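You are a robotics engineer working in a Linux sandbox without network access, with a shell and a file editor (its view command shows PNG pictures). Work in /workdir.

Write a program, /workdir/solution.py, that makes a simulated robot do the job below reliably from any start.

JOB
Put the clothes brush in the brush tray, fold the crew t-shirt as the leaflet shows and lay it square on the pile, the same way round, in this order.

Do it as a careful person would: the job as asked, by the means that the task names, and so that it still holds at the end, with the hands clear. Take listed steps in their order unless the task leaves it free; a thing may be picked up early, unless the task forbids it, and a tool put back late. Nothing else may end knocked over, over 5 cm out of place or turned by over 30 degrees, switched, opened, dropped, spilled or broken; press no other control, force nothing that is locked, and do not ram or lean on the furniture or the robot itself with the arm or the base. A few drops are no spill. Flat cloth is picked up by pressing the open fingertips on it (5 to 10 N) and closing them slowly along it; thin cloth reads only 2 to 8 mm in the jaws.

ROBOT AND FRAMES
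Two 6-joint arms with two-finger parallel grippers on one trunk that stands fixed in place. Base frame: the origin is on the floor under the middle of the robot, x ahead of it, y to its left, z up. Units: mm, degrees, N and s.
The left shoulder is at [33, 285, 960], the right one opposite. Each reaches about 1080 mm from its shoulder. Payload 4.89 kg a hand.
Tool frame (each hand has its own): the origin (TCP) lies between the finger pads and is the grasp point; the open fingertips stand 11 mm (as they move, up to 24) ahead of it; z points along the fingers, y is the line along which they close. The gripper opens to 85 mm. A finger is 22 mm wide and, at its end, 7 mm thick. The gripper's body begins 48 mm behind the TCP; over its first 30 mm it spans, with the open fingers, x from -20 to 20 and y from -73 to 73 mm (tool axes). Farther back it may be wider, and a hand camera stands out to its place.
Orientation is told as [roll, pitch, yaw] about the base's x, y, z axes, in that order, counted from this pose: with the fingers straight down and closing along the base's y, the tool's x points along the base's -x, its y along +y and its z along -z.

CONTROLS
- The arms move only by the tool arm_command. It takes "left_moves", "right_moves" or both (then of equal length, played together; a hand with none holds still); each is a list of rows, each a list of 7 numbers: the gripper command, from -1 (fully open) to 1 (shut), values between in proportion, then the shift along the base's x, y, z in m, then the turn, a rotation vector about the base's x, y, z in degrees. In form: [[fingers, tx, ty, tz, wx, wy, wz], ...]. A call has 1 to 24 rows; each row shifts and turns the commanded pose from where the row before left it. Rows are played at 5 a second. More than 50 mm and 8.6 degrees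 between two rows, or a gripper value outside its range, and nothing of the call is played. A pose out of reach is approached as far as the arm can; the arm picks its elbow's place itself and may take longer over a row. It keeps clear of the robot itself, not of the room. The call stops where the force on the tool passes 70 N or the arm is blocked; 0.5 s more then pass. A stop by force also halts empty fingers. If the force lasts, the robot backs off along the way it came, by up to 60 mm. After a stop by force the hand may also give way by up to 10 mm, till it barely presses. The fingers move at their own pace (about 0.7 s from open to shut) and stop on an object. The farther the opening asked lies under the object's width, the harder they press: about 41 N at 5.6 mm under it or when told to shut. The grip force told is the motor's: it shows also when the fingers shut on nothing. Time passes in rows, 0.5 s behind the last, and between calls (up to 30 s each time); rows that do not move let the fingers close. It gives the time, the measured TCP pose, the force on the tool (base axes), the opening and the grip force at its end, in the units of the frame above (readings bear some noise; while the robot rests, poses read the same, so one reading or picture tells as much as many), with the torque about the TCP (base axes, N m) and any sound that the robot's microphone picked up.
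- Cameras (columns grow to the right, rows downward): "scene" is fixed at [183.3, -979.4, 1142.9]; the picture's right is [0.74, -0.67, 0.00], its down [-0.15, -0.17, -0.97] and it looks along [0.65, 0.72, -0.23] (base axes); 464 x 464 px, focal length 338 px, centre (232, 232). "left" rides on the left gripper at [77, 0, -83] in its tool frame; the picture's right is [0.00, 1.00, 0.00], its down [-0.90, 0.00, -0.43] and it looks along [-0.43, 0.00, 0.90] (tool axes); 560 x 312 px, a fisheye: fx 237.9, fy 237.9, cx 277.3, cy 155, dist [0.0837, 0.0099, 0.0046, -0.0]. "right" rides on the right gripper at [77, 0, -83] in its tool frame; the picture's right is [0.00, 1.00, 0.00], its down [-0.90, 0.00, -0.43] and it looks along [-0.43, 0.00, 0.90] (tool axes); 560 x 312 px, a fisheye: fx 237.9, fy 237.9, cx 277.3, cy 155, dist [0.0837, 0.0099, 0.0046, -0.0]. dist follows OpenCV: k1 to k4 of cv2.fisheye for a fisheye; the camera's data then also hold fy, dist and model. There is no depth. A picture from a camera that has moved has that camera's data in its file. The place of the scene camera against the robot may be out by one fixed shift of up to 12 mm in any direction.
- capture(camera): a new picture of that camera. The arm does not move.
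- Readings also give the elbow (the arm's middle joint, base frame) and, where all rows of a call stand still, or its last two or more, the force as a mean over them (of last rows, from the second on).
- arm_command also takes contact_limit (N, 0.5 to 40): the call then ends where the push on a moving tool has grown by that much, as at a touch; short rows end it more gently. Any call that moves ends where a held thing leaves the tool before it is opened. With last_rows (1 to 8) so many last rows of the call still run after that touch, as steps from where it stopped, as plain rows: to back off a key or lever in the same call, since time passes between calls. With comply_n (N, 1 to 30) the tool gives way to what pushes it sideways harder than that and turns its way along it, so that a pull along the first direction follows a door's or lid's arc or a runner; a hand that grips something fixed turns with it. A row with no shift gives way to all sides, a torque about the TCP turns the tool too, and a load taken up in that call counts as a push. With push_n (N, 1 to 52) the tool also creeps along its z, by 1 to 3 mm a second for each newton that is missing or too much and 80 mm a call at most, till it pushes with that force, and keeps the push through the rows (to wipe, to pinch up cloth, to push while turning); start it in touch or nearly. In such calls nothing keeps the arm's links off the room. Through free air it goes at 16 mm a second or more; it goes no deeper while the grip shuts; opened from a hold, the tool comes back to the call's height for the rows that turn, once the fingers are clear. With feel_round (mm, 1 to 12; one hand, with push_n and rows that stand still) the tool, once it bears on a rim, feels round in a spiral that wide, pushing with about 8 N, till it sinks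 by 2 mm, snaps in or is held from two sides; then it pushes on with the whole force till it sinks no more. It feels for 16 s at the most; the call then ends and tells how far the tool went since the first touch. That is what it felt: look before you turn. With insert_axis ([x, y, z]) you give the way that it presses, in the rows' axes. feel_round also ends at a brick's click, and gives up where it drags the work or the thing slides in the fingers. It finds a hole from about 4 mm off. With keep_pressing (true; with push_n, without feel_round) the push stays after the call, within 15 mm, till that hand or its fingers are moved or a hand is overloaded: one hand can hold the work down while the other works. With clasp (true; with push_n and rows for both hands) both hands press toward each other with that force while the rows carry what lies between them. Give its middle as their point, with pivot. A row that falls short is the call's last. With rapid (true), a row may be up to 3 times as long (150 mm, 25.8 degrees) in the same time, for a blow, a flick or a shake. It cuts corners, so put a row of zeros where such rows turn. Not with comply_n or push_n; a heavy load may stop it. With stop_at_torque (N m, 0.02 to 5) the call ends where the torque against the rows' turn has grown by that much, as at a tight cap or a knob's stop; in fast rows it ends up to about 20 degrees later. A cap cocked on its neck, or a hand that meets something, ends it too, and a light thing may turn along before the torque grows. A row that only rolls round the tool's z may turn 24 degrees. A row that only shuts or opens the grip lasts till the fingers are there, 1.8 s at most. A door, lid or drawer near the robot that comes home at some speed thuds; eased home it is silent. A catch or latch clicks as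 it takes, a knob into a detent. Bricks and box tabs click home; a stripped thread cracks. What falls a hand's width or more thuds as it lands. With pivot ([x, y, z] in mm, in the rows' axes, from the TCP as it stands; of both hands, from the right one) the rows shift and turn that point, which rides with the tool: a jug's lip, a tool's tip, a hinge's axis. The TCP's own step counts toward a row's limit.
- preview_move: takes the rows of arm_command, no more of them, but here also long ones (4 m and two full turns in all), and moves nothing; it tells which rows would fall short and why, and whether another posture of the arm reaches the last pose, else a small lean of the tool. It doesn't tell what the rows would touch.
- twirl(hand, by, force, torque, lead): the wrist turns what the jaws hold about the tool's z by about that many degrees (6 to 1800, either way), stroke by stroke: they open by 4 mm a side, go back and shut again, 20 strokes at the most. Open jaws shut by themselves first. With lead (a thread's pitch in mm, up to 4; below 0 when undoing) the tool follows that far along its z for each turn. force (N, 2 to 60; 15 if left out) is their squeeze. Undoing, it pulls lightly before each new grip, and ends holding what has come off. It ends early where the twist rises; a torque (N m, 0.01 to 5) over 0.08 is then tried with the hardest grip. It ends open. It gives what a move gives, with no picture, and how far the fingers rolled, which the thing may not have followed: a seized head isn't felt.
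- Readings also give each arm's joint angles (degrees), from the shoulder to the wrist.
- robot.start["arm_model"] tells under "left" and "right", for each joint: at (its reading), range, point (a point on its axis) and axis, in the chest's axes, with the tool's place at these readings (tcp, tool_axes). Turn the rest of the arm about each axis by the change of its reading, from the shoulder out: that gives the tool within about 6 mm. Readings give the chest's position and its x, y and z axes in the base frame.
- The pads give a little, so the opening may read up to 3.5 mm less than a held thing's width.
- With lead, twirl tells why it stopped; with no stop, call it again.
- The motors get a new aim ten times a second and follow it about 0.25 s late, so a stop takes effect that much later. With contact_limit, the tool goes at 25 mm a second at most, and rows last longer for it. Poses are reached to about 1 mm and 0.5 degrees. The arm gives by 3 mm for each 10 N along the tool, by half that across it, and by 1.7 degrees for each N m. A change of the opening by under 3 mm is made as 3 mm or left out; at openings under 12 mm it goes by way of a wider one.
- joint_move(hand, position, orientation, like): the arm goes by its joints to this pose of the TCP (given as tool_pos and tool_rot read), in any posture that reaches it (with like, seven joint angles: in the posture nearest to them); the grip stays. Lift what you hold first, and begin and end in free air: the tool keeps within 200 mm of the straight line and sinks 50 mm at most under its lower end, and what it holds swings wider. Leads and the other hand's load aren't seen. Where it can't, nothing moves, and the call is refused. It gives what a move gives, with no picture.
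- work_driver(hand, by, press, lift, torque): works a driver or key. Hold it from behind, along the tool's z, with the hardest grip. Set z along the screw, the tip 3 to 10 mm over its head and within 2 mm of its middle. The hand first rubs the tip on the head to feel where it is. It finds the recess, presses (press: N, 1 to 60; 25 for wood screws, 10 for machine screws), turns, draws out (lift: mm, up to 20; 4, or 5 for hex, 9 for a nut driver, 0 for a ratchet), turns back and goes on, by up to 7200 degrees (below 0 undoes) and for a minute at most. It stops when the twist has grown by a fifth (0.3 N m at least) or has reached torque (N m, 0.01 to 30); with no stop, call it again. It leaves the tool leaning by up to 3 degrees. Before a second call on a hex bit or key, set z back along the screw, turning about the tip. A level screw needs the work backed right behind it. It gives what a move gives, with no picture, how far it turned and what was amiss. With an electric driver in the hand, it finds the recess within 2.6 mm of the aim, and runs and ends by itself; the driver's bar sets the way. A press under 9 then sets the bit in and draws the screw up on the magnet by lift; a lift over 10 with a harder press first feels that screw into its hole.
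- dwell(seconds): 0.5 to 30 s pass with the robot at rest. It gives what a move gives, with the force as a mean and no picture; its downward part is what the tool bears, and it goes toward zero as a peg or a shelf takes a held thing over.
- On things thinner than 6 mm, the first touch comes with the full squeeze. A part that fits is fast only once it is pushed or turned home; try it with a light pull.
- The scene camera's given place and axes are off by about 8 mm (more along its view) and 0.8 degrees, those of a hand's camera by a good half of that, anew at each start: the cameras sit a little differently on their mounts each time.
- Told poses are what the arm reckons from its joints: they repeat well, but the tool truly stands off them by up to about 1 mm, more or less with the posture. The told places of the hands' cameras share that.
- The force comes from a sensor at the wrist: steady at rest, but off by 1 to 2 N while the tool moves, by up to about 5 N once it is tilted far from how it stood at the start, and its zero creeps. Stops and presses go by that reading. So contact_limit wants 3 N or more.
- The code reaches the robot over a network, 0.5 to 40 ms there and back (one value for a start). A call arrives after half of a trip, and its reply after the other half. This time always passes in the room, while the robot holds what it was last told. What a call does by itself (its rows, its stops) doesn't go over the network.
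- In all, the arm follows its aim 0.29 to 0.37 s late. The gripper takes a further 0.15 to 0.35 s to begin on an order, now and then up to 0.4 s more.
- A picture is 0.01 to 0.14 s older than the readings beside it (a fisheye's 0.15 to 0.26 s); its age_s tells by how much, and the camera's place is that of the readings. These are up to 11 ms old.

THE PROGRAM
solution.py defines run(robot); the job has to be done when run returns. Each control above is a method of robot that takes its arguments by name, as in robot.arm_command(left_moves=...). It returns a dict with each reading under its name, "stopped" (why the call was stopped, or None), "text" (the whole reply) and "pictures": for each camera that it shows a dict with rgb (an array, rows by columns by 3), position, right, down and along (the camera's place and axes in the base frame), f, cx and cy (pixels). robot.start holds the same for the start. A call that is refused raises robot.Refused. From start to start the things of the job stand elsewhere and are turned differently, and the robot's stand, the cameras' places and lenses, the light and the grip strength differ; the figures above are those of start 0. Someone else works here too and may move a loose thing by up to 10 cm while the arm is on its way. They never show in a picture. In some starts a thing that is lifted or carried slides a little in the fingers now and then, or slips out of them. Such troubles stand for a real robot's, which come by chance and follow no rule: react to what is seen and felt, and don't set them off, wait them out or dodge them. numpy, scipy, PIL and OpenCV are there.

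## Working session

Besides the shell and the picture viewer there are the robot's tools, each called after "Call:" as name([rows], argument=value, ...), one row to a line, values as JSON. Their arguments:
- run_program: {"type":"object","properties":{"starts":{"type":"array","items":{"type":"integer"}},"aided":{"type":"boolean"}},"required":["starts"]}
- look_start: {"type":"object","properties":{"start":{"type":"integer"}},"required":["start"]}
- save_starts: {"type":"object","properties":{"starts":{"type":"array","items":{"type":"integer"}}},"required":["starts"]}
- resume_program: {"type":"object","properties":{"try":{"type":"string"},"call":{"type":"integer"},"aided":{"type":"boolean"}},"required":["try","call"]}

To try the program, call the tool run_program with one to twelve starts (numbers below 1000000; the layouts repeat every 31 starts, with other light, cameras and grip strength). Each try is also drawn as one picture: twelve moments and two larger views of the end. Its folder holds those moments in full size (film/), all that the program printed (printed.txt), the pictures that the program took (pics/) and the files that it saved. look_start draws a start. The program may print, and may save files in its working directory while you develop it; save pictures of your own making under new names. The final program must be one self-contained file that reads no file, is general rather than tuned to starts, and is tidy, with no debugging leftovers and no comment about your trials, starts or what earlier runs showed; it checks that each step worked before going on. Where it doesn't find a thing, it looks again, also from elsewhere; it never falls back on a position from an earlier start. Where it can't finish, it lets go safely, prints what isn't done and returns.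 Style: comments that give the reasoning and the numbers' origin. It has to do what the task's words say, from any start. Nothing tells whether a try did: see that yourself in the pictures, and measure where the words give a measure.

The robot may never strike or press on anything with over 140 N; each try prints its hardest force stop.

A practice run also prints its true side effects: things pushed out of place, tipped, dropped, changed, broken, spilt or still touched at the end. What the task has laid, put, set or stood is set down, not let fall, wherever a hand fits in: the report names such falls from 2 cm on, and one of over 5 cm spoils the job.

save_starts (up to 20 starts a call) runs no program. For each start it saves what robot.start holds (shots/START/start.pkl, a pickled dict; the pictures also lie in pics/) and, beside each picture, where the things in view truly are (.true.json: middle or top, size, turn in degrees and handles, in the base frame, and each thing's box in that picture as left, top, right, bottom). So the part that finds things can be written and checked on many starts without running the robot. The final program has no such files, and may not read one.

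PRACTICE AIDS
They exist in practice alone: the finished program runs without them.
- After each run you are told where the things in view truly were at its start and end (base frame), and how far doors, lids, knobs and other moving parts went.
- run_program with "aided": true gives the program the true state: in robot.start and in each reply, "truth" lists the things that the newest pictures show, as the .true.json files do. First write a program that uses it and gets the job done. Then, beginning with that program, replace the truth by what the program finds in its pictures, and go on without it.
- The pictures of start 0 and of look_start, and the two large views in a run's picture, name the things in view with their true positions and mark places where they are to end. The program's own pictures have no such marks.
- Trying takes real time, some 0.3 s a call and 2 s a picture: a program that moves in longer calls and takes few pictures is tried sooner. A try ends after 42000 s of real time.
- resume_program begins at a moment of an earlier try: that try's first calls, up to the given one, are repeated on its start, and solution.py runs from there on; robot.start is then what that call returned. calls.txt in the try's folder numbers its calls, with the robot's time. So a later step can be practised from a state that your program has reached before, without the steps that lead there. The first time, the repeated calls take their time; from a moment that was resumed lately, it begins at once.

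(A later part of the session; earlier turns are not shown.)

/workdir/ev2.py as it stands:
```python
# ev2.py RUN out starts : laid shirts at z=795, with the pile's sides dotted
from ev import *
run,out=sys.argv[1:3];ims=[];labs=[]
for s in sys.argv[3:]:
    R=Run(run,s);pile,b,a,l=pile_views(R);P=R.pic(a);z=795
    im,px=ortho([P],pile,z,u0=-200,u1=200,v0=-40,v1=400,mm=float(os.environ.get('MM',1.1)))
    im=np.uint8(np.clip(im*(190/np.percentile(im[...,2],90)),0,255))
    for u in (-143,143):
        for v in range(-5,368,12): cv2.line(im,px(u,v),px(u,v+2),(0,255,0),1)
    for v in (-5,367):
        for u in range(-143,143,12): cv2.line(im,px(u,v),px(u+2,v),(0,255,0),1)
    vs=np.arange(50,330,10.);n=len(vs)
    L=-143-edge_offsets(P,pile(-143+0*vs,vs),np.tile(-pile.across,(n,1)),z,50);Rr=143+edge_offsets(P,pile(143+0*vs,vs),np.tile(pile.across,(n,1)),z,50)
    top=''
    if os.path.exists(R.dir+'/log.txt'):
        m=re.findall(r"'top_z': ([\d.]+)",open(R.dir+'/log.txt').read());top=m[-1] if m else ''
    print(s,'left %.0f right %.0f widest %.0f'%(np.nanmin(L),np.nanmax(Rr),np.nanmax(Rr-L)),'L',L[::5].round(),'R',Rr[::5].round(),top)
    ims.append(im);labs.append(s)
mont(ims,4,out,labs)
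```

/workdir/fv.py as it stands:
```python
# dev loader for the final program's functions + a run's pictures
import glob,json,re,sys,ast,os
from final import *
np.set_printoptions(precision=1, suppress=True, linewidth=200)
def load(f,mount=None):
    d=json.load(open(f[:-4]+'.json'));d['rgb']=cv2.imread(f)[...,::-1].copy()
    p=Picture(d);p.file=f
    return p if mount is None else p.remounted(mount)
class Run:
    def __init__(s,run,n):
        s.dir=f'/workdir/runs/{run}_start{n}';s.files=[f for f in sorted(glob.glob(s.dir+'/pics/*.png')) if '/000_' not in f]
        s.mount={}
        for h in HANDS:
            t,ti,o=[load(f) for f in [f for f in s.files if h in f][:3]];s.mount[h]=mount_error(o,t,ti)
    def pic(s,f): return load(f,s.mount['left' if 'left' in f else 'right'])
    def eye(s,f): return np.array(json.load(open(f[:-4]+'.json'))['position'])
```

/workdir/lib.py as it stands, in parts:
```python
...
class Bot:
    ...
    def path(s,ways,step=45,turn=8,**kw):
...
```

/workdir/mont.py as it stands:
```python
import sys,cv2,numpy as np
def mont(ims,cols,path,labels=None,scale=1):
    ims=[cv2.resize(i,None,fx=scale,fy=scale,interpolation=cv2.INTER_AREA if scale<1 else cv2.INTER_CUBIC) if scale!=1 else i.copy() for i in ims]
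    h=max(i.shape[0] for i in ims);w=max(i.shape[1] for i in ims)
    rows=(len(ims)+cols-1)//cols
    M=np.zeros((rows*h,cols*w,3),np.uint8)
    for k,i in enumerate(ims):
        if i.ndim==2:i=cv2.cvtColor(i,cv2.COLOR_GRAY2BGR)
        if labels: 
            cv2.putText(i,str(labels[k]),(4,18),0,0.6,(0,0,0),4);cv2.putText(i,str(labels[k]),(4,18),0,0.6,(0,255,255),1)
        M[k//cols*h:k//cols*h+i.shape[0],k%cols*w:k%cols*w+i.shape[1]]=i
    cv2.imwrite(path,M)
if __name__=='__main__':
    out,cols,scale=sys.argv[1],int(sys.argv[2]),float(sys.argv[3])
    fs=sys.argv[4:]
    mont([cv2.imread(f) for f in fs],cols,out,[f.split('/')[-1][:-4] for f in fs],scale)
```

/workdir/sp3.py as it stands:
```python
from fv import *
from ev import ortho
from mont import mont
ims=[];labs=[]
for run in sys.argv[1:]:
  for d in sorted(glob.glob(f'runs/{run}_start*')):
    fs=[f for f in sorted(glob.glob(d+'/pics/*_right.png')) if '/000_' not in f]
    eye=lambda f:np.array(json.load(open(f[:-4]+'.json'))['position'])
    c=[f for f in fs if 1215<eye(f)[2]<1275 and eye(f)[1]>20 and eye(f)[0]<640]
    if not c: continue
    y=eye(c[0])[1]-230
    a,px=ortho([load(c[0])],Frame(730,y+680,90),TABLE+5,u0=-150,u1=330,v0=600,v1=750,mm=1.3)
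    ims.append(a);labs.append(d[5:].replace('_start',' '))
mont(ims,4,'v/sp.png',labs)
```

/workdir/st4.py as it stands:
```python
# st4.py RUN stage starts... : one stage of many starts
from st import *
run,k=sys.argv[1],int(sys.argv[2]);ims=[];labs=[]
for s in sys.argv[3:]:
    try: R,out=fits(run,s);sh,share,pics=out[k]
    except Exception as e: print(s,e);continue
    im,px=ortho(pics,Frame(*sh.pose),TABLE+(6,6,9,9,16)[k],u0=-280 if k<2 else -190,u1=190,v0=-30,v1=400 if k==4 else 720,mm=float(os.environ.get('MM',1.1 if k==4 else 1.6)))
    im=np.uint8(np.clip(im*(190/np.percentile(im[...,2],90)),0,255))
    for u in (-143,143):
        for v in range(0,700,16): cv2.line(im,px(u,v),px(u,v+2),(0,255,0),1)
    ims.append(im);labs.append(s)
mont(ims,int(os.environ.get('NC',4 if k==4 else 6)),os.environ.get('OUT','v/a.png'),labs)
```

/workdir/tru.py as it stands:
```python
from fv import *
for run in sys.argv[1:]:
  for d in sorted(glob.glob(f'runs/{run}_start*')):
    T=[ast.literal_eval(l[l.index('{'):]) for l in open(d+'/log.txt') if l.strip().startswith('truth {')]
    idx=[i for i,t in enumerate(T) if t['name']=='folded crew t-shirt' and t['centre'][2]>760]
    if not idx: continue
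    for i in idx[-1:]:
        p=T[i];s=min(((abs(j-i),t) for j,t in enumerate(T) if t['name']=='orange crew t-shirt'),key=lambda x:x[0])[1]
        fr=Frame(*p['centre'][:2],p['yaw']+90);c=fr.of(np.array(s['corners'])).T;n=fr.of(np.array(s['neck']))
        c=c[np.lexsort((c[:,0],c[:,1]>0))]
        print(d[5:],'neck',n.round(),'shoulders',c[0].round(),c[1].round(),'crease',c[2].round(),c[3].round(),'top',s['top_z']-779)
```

```bash
cd /workdir; S="3106 3113 3127 3123 3110 3102 3015 3137 3144 3125 3109 3158"; for s in $S; do echo $s $(grep variant runs/031_start$s/log.txt | cut -c9-35) $(grep pinch runs/031_start$s/log.txt | sed 's/pinch [0-9.]* //; s/} {.*/}/; s/[a-z\x27:]//g') "carry" $(grep carry runs/031_start$s/log.txt | sed -n '2p' | cut -d' ' -f3-); done; python3 sp3.py 031;  python3 ev2.py 031 v/e.png $S | cut -c1-150; OUT=v/b.png python3 st4.py 031 4 $S; OUT=v/c.png MM=2.0 NC=6 python3 st4.py 031 3 $S
```

```text
3106 (7, 0, 0, 36) tilt 43.0 { 3.0, 3.0} { 2.7} { 3.0, 3.4} { 3.4, 6.1} { 6.5, 7.2} carry [3.0, 2.7]
3113 (13, 0, 0, 24) tilt 46.9999 { 3.7, 3.1} { 4.1} { 4.1, 2.4} { 3.1, 2.4} { 6.5, 5.4} carry [3.7, 3.1]
3127 (0, 6, 0, 36) tilt 39.0 { 3.1, 3.1} { 4.3} { 3.9, 2.7} { 3.5, 4.3} { 7.4, 6.6} carry [3.1, 3.1]
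3123 (10, 3, 0, 36) tilt 58.9999 { 3.1, 2.5} { 3.6} { 4.8, 2.5} { 4.5, 4.5} { 7.3, 6.4} carry [3.1, 2.5]
3110 (6, 0, 0, 24) tilt 33.0 { 3.1, 2.4} { 3.5} { 3.5, 2.4} { 2.8, 2.1} { 5.9, 6.3} carry [3.1, 2.4]
3102 (6, 4, 0, 36) tilt 34.99999 { 2.7, 2.7} { 3.6} { 4.4, 2.4} { 5.3, 4.8} { 6.8, 8.3} carry [2.7, 2.7]
3015 (10, 0, 0, 24) tilt 37.0 { 2.8, 2.8} { 2.4} { 4.0, 2.8} { 3.2, 2.0} { 5.2, 6.4} carry [2.8, 2.8]
3137 (7, 6, 0, 24) tilt 43.0 { 2.7, 2.7} { 3.1} { 3.9, 2.7} { 2.7, 3.1} { 6.6, 6.2} carry [2.7, 2.7]
3144 (0, 0, 1, 36) tilt 39.0 { 3.1, 2.3} { 3.1} { 3.9, 2.3} { 3.6, 5.2} { 6.8, 6.8} carry [3.1, 2.3]
3125 (5, 0, 0, 36) tilt 24.99999 { 3.3, 2.6} { 3.3} { 4.0, 2.3} { 4.3, 5.6} { 7.9, 6.3} carry [3.3, 2.6]
3109 (5, 3, 0, 24) tilt 24.99999 { 3.7, 2.5} { 2.8} { 4.3, 2.8} { 2.8, 2.5} { 6.5, 6.8} carry [3.1, 2.5]
3158 (0, 0, 0, 36) tilt 39.0 { 4.0, 2.3} { 3.6} { 3.2, 2.9} { 3.6, 6.8} { 7.5, 7.2} carry [4.0, 2.3]
3106 left -161 right 150 widest 311 L [-148. -159. -159. -153. -147. -143.] R [148. 150. 146. 141. 139. 137.] 821.0
3113 left -160 right 138 widest 289 L [-143. -146. -148. -160. -146. -138.] R [132. 135. 134. 129. 134. 138.] 825.0
3127 left -152 right 156 widest 307 L [  nan -152. -148. -143. -140. -138.] R [150. 155. 149. 146. 142. 139.] 818.0
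3123 left -152 right 154 widest 305 L [-145. -152. -150. -146. -141. -137.] R [141. 154. 152. 148. 142. 142.] 819.0
3110 left -163 right 149 widest 308 L [  nan -149. -160. -157. -152. -145.] R [139. 148. 145. 141. 142. 143.] 823.0
3102 left -166 right 149 widest 312 L [-142. -158. -160. -150. -148. -140.] R [149. 147. 144. 144. 144. 141.] 816.0
3015 left -164 right 141 widest 304 L [  nan -155. -163. -158. -148. -144.] R [129. 137. 141. 138. 135. 133.] 821.0
3137 left -156 right 150 widest 306 L [-141. -156. -152. -145. -139. -136.] R [142. 150. 145. 142. 139. 139.] 816.0
3144 left -167 right 145 widest 310 L [-143. -163. -167. -159. -151. -147.] R [134. 145. 139. 138. 137. 138.] 817.0
3125 left -161 right 141 widest 302 L [-151. -161. -154. -150. -150. -145.] R [134. 141. 139. 136. 137. 139.] 818.0
3109 left -167 right 147 widest 314 L [-141. -156. -164. -154. -148. -142.] R [137. 143. 147. 138. 142. 139.] 822.0
3158 left -159 right 145 widest 303 L [-153. -159. -155. -149. -144. -140.] R [142. 144. 141. 137. 135. 137.] 816.0
```

View /workdir/v/sp.png

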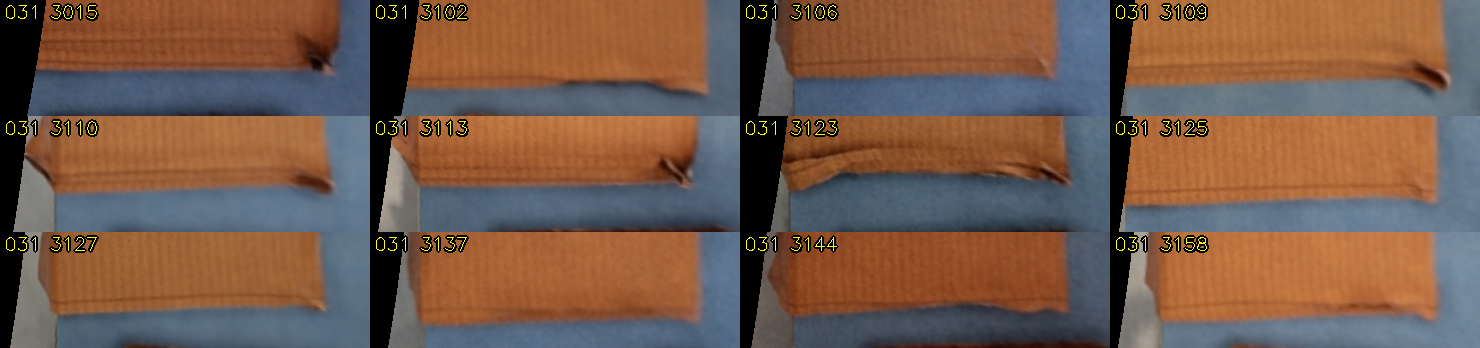

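View /workdir/v/c.png

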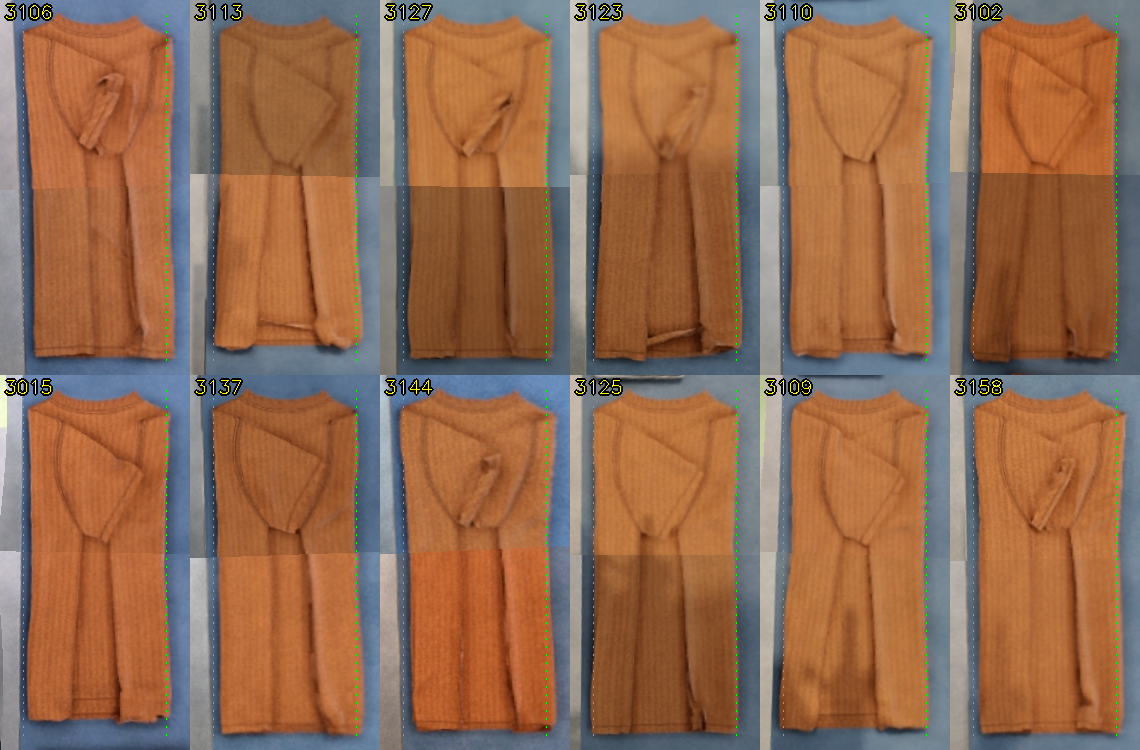

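View /workdir/v/b.png

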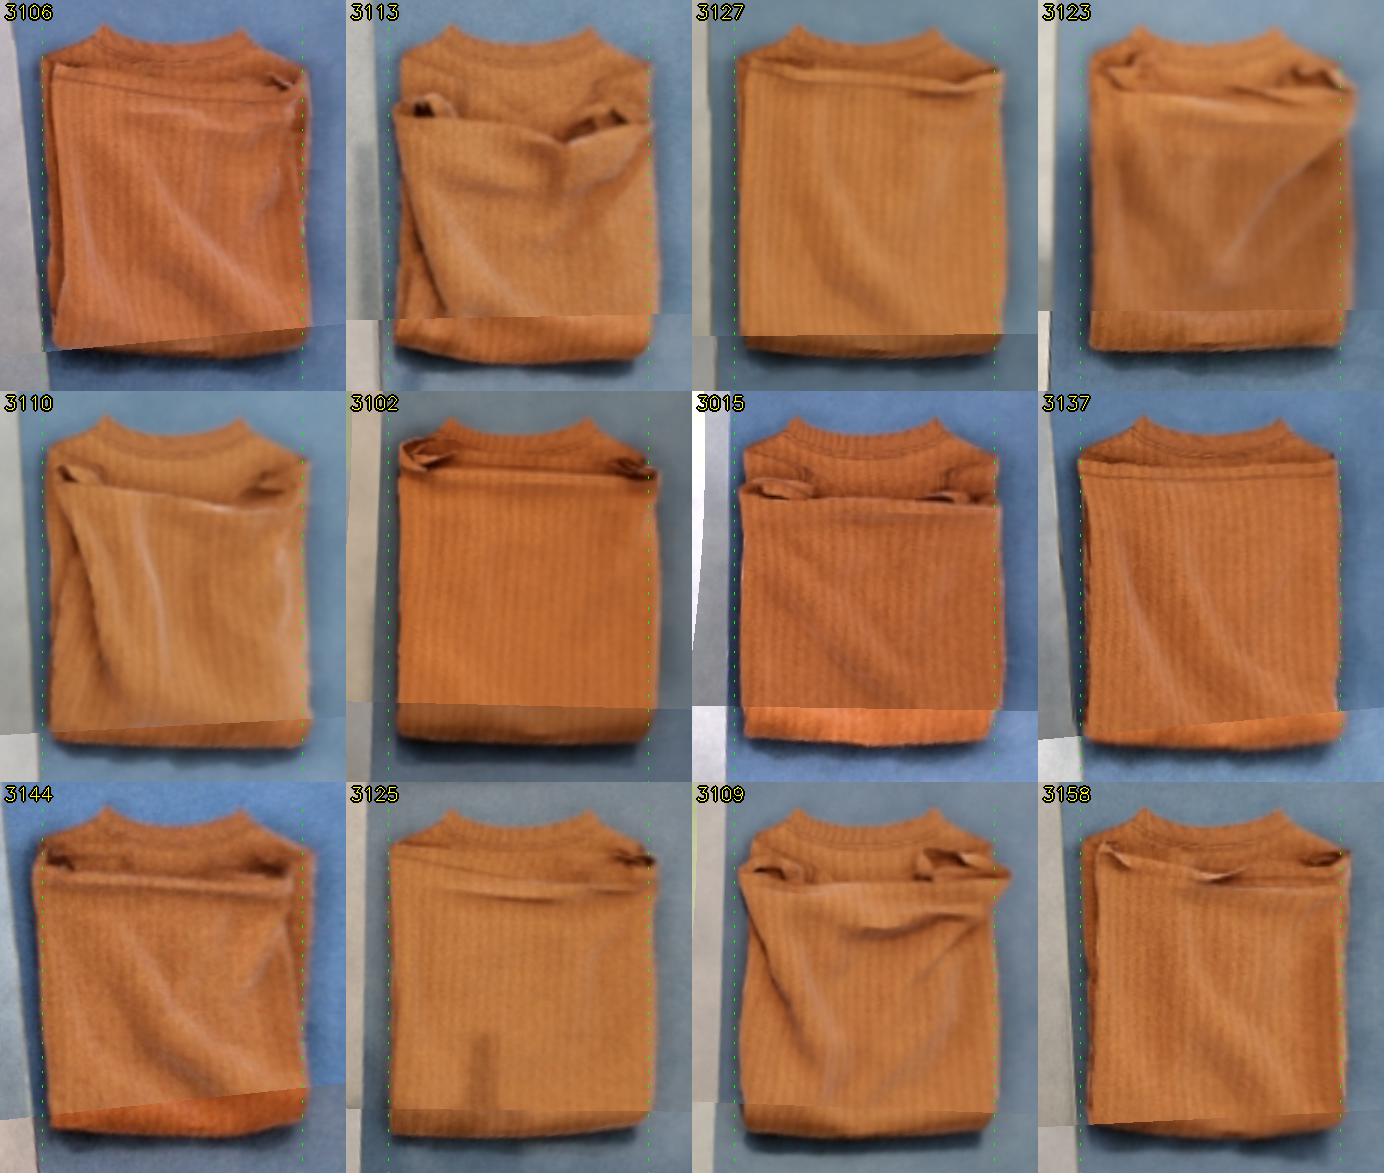

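View /workdir/v/e.png

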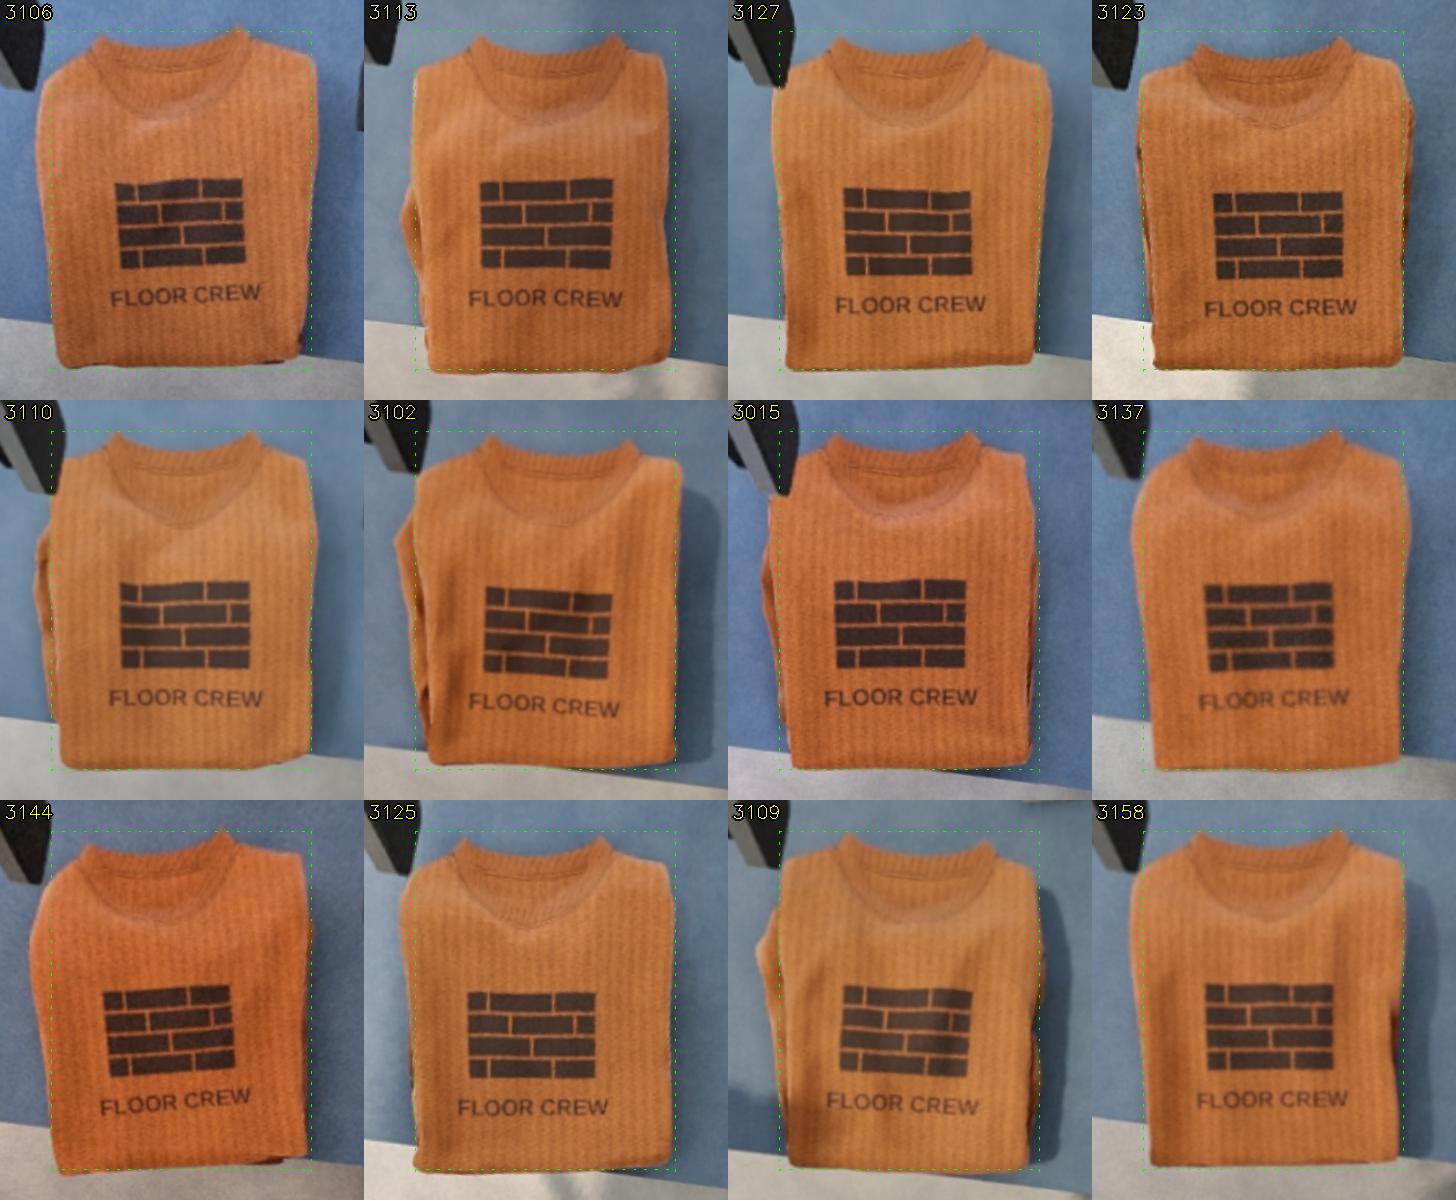

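```bash
cd /workdir; python3 tru.py 026 031 | cut -c1-200; ls runs/031_start3137/film; python3 -c "
from PIL import Image
import glob
for f in sorted(glob.glob('runs/031_start3137/film/*'))[-3:]: print(f,Image.open(f).size)"; for s in 3137 3127; do grep "orange" runs/031_start$s/log.txt | sed 's/.*top_z.: \([0-9.]*\).*/\1/' | uniq | tr '\n' ' '; echo; done
```

```text
026_start1209 neck [ -15. -156.] shoulders [-150. -138.] [ 120. -145.] crease [-140.  192.] [142. 180.] top 35.0
026_start1272 neck [ -30. -151.] shoulders [-160. -126.] [ 125. -140.] crease [-127.  206.] [132. 180.] top 37.0
026_start1312 neck [   5. -161.] shoulders [-154. -137.] [ 128. -152.] crease [-131.  194.] [138. 181.] top 38.0
026_start1348 neck [ -27. -160.] shoulders [-156. -134.] [ 193. -121.] crease [-130.  193.] [121. 166.] top 34.0
026_start1366 neck [ -17. -153.] shoulders [-163. -125.] [ 127. -143.] crease [-120.  203.] [127. 188.] top 37.0
026_start1418 neck [ -15. -153.] shoulders [-157. -123.] [ 120. -151.] crease [-125.  207.] [141. 176.] top 37.0
026_start1444 neck [ -33. -151.] shoulders [-154. -133.] [ 126. -143.] crease [-123.  203.] [135. 172.] top 35.0
026_start1479 neck [  -7. -156.] shoulders [-153. -131.] [ 127. -149.] crease [-131.  202.] [132. 180.] top 33.0
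026_start1500 neck [ -10. -157.] shoulders [-156. -131.] [ 127. -153.] crease [-126.  199.] [135. 184.] top 37.0
026_start1543 neck [  -5. -154.] shoulders [-152. -136.] [ 131. -144.] crease [-132.  201.] [146. 178.] top 40.0
026_start1558 neck [  -3. -157.] shoulders [-147. -133.] [ 133. -146.] crease [-131.  196.] [141. 178.] top 34.0
031_start3015 neck [  -6. -171.] shoulders [-154. -151.] [ 128. -162.] crease [-124.  183.] [126. 180.] top 42.0
031_start3102 neck [  17. -167.] shoulders [-143. -145.] [ 148. -146.] crease [-125.  177.] [139. 173.] top 37.0
031_start3106 neck [ -14. -174.] shoulders [-157. -138.] [ 146. -162.] crease [-127.  185.] [128. 173.] top 42.0
031_start3109 neck [   7. -166.] shoulders [-140. -153.] [ 129. -152.] crease [-127.  183.] [133. 180.] top 43.0
031_start3110 neck [   2. -172.] shoulders [-142. -151.] [ 136. -161.] crease [-126.  182.] [135. 167.] top 44.0
031_start3113 neck [   3. -168.] shoulders [-145. -148.] [ 131. -157.] crease [-129.  183.] [132. 178.] top 46.0
031_start3123 neck [  -5. -163.] shoulders [-149. -133.] [ 132. -158.] crease [-122.  184.] [138. 177.] top 40.0
031_start3125 neck [ -18. -166.] shoulders [-153. -147.] [ 130. -152.] crease [-133.  191.] [131. 178.] top 39.0
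031_start3127 neck [  -5. -163.] shoulders [-151. -141.] [ 145. -148.] crease [-133.  191.] [130. 184.] top 39.0
031_start3137 neck [ -11. -172.] shoulders [-145. -151.] [ 139. -159.] crease [-128.  187.] [133. 177.] top 37.0
031_start3144 neck [ -28. -169.] shoulders [-158. -138.] [ 132. -164.] crease [-130.  192.] [136. 169.] top 38.0
031_start3158 neck [  -3. -173.] shoulders [-158. -142.] [ 144. -154.] crease [-131.  181.] [132. 177.] top 37.0
00_0s.png
01_18s.png
02_43s.png
03_60s.png
04_79s.png
05_96s.png
06_127s.png
07_151s.png
08_179s.png
09_212s.png
10_265s.png
11_306s.png
runs/031_start3137/film/09_212s.png (640, 400)
runs/031_start3137/film/10_265s.png (640, 400)
runs/031_start3137/film/11_306s.png (640, 400)
811.0 791.0 775.0 774.0 770.0 766.0 767.0 1048.0 779.0 816.0 
811.0 786.0 772.0 761.0 769.0 770.0 1042.0 779.0 818.0 
```

View /workdir/runs/031_start3137/film.png

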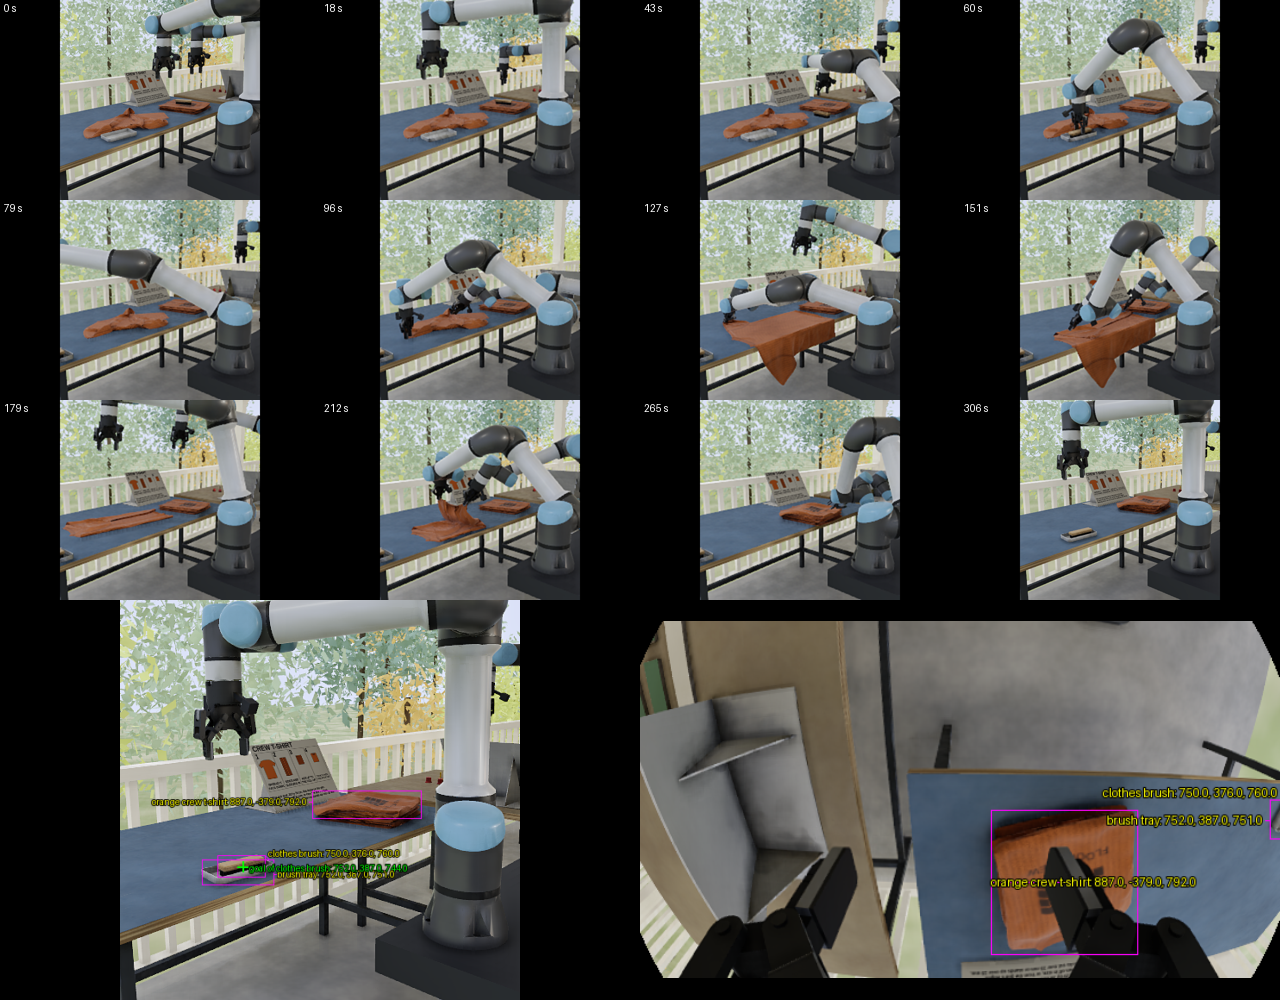

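```bash
cd /workdir; python3 - <<'E'
from fv import *
from mont import mont
ims=[];labs=[]
for s in ('3137','3127'):
    fs=[f for f in sorted(glob.glob(f'runs/031_start{s}/pics/*.png')) if 'scene' not in f]
    z=[json.load(open(f[:-4]+'.json'))['position'] for f in fs]
    k=[i for i in range(len(fs)) if z[i][2]<900][-2:]
    for i in k+[k[-1]+1,len(fs)-2]:
        ims.append(np.uint8(np.clip(cv2.resize(cv2.imread(fs[i]),None,fx=1.3,fy=1.3,interpolation=cv2.INTER_CUBIC)*1.2,0,255)));labs.append(f'{s} {os.path.basename(fs[i])} {np.round(z[i])}')
mont(ims,2,'v/a.png',labs)
E
ls start0/pics; ls v | head -50
```

```text
000_left.json
000_left.png
000_right.json
000_right.png
000_scene.json
000_scene.png
a.png
b.png
c.png
e.png
hem019.png
lay019.png
leaf.png
left0.png
left12.png
left24.png
p1.png
p2.png
right0.png
right12.png
right24.png
scene0.png
scene12.png
scene24.png
sp.png
st0.png
st_027_2018.png
st_027_2020.png
st_027_2021.png
st_027_2022.png
st_027_2024.png
st_027_2026.png
st_027_2028.png
st_027_2032.png
st_027_2035.png
st_027_2040.png
st_027_2042.png
st_027_2043.png
st_030_3010.png
st_030_3017.png
st_030_3019.png
st_030_3020.png
st_030_3024.png
st_030_3025.png
st_030_3026.png
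st_030_3029.png
st_030_3030.png
st_030_3032.png
st_030_3034.png
```

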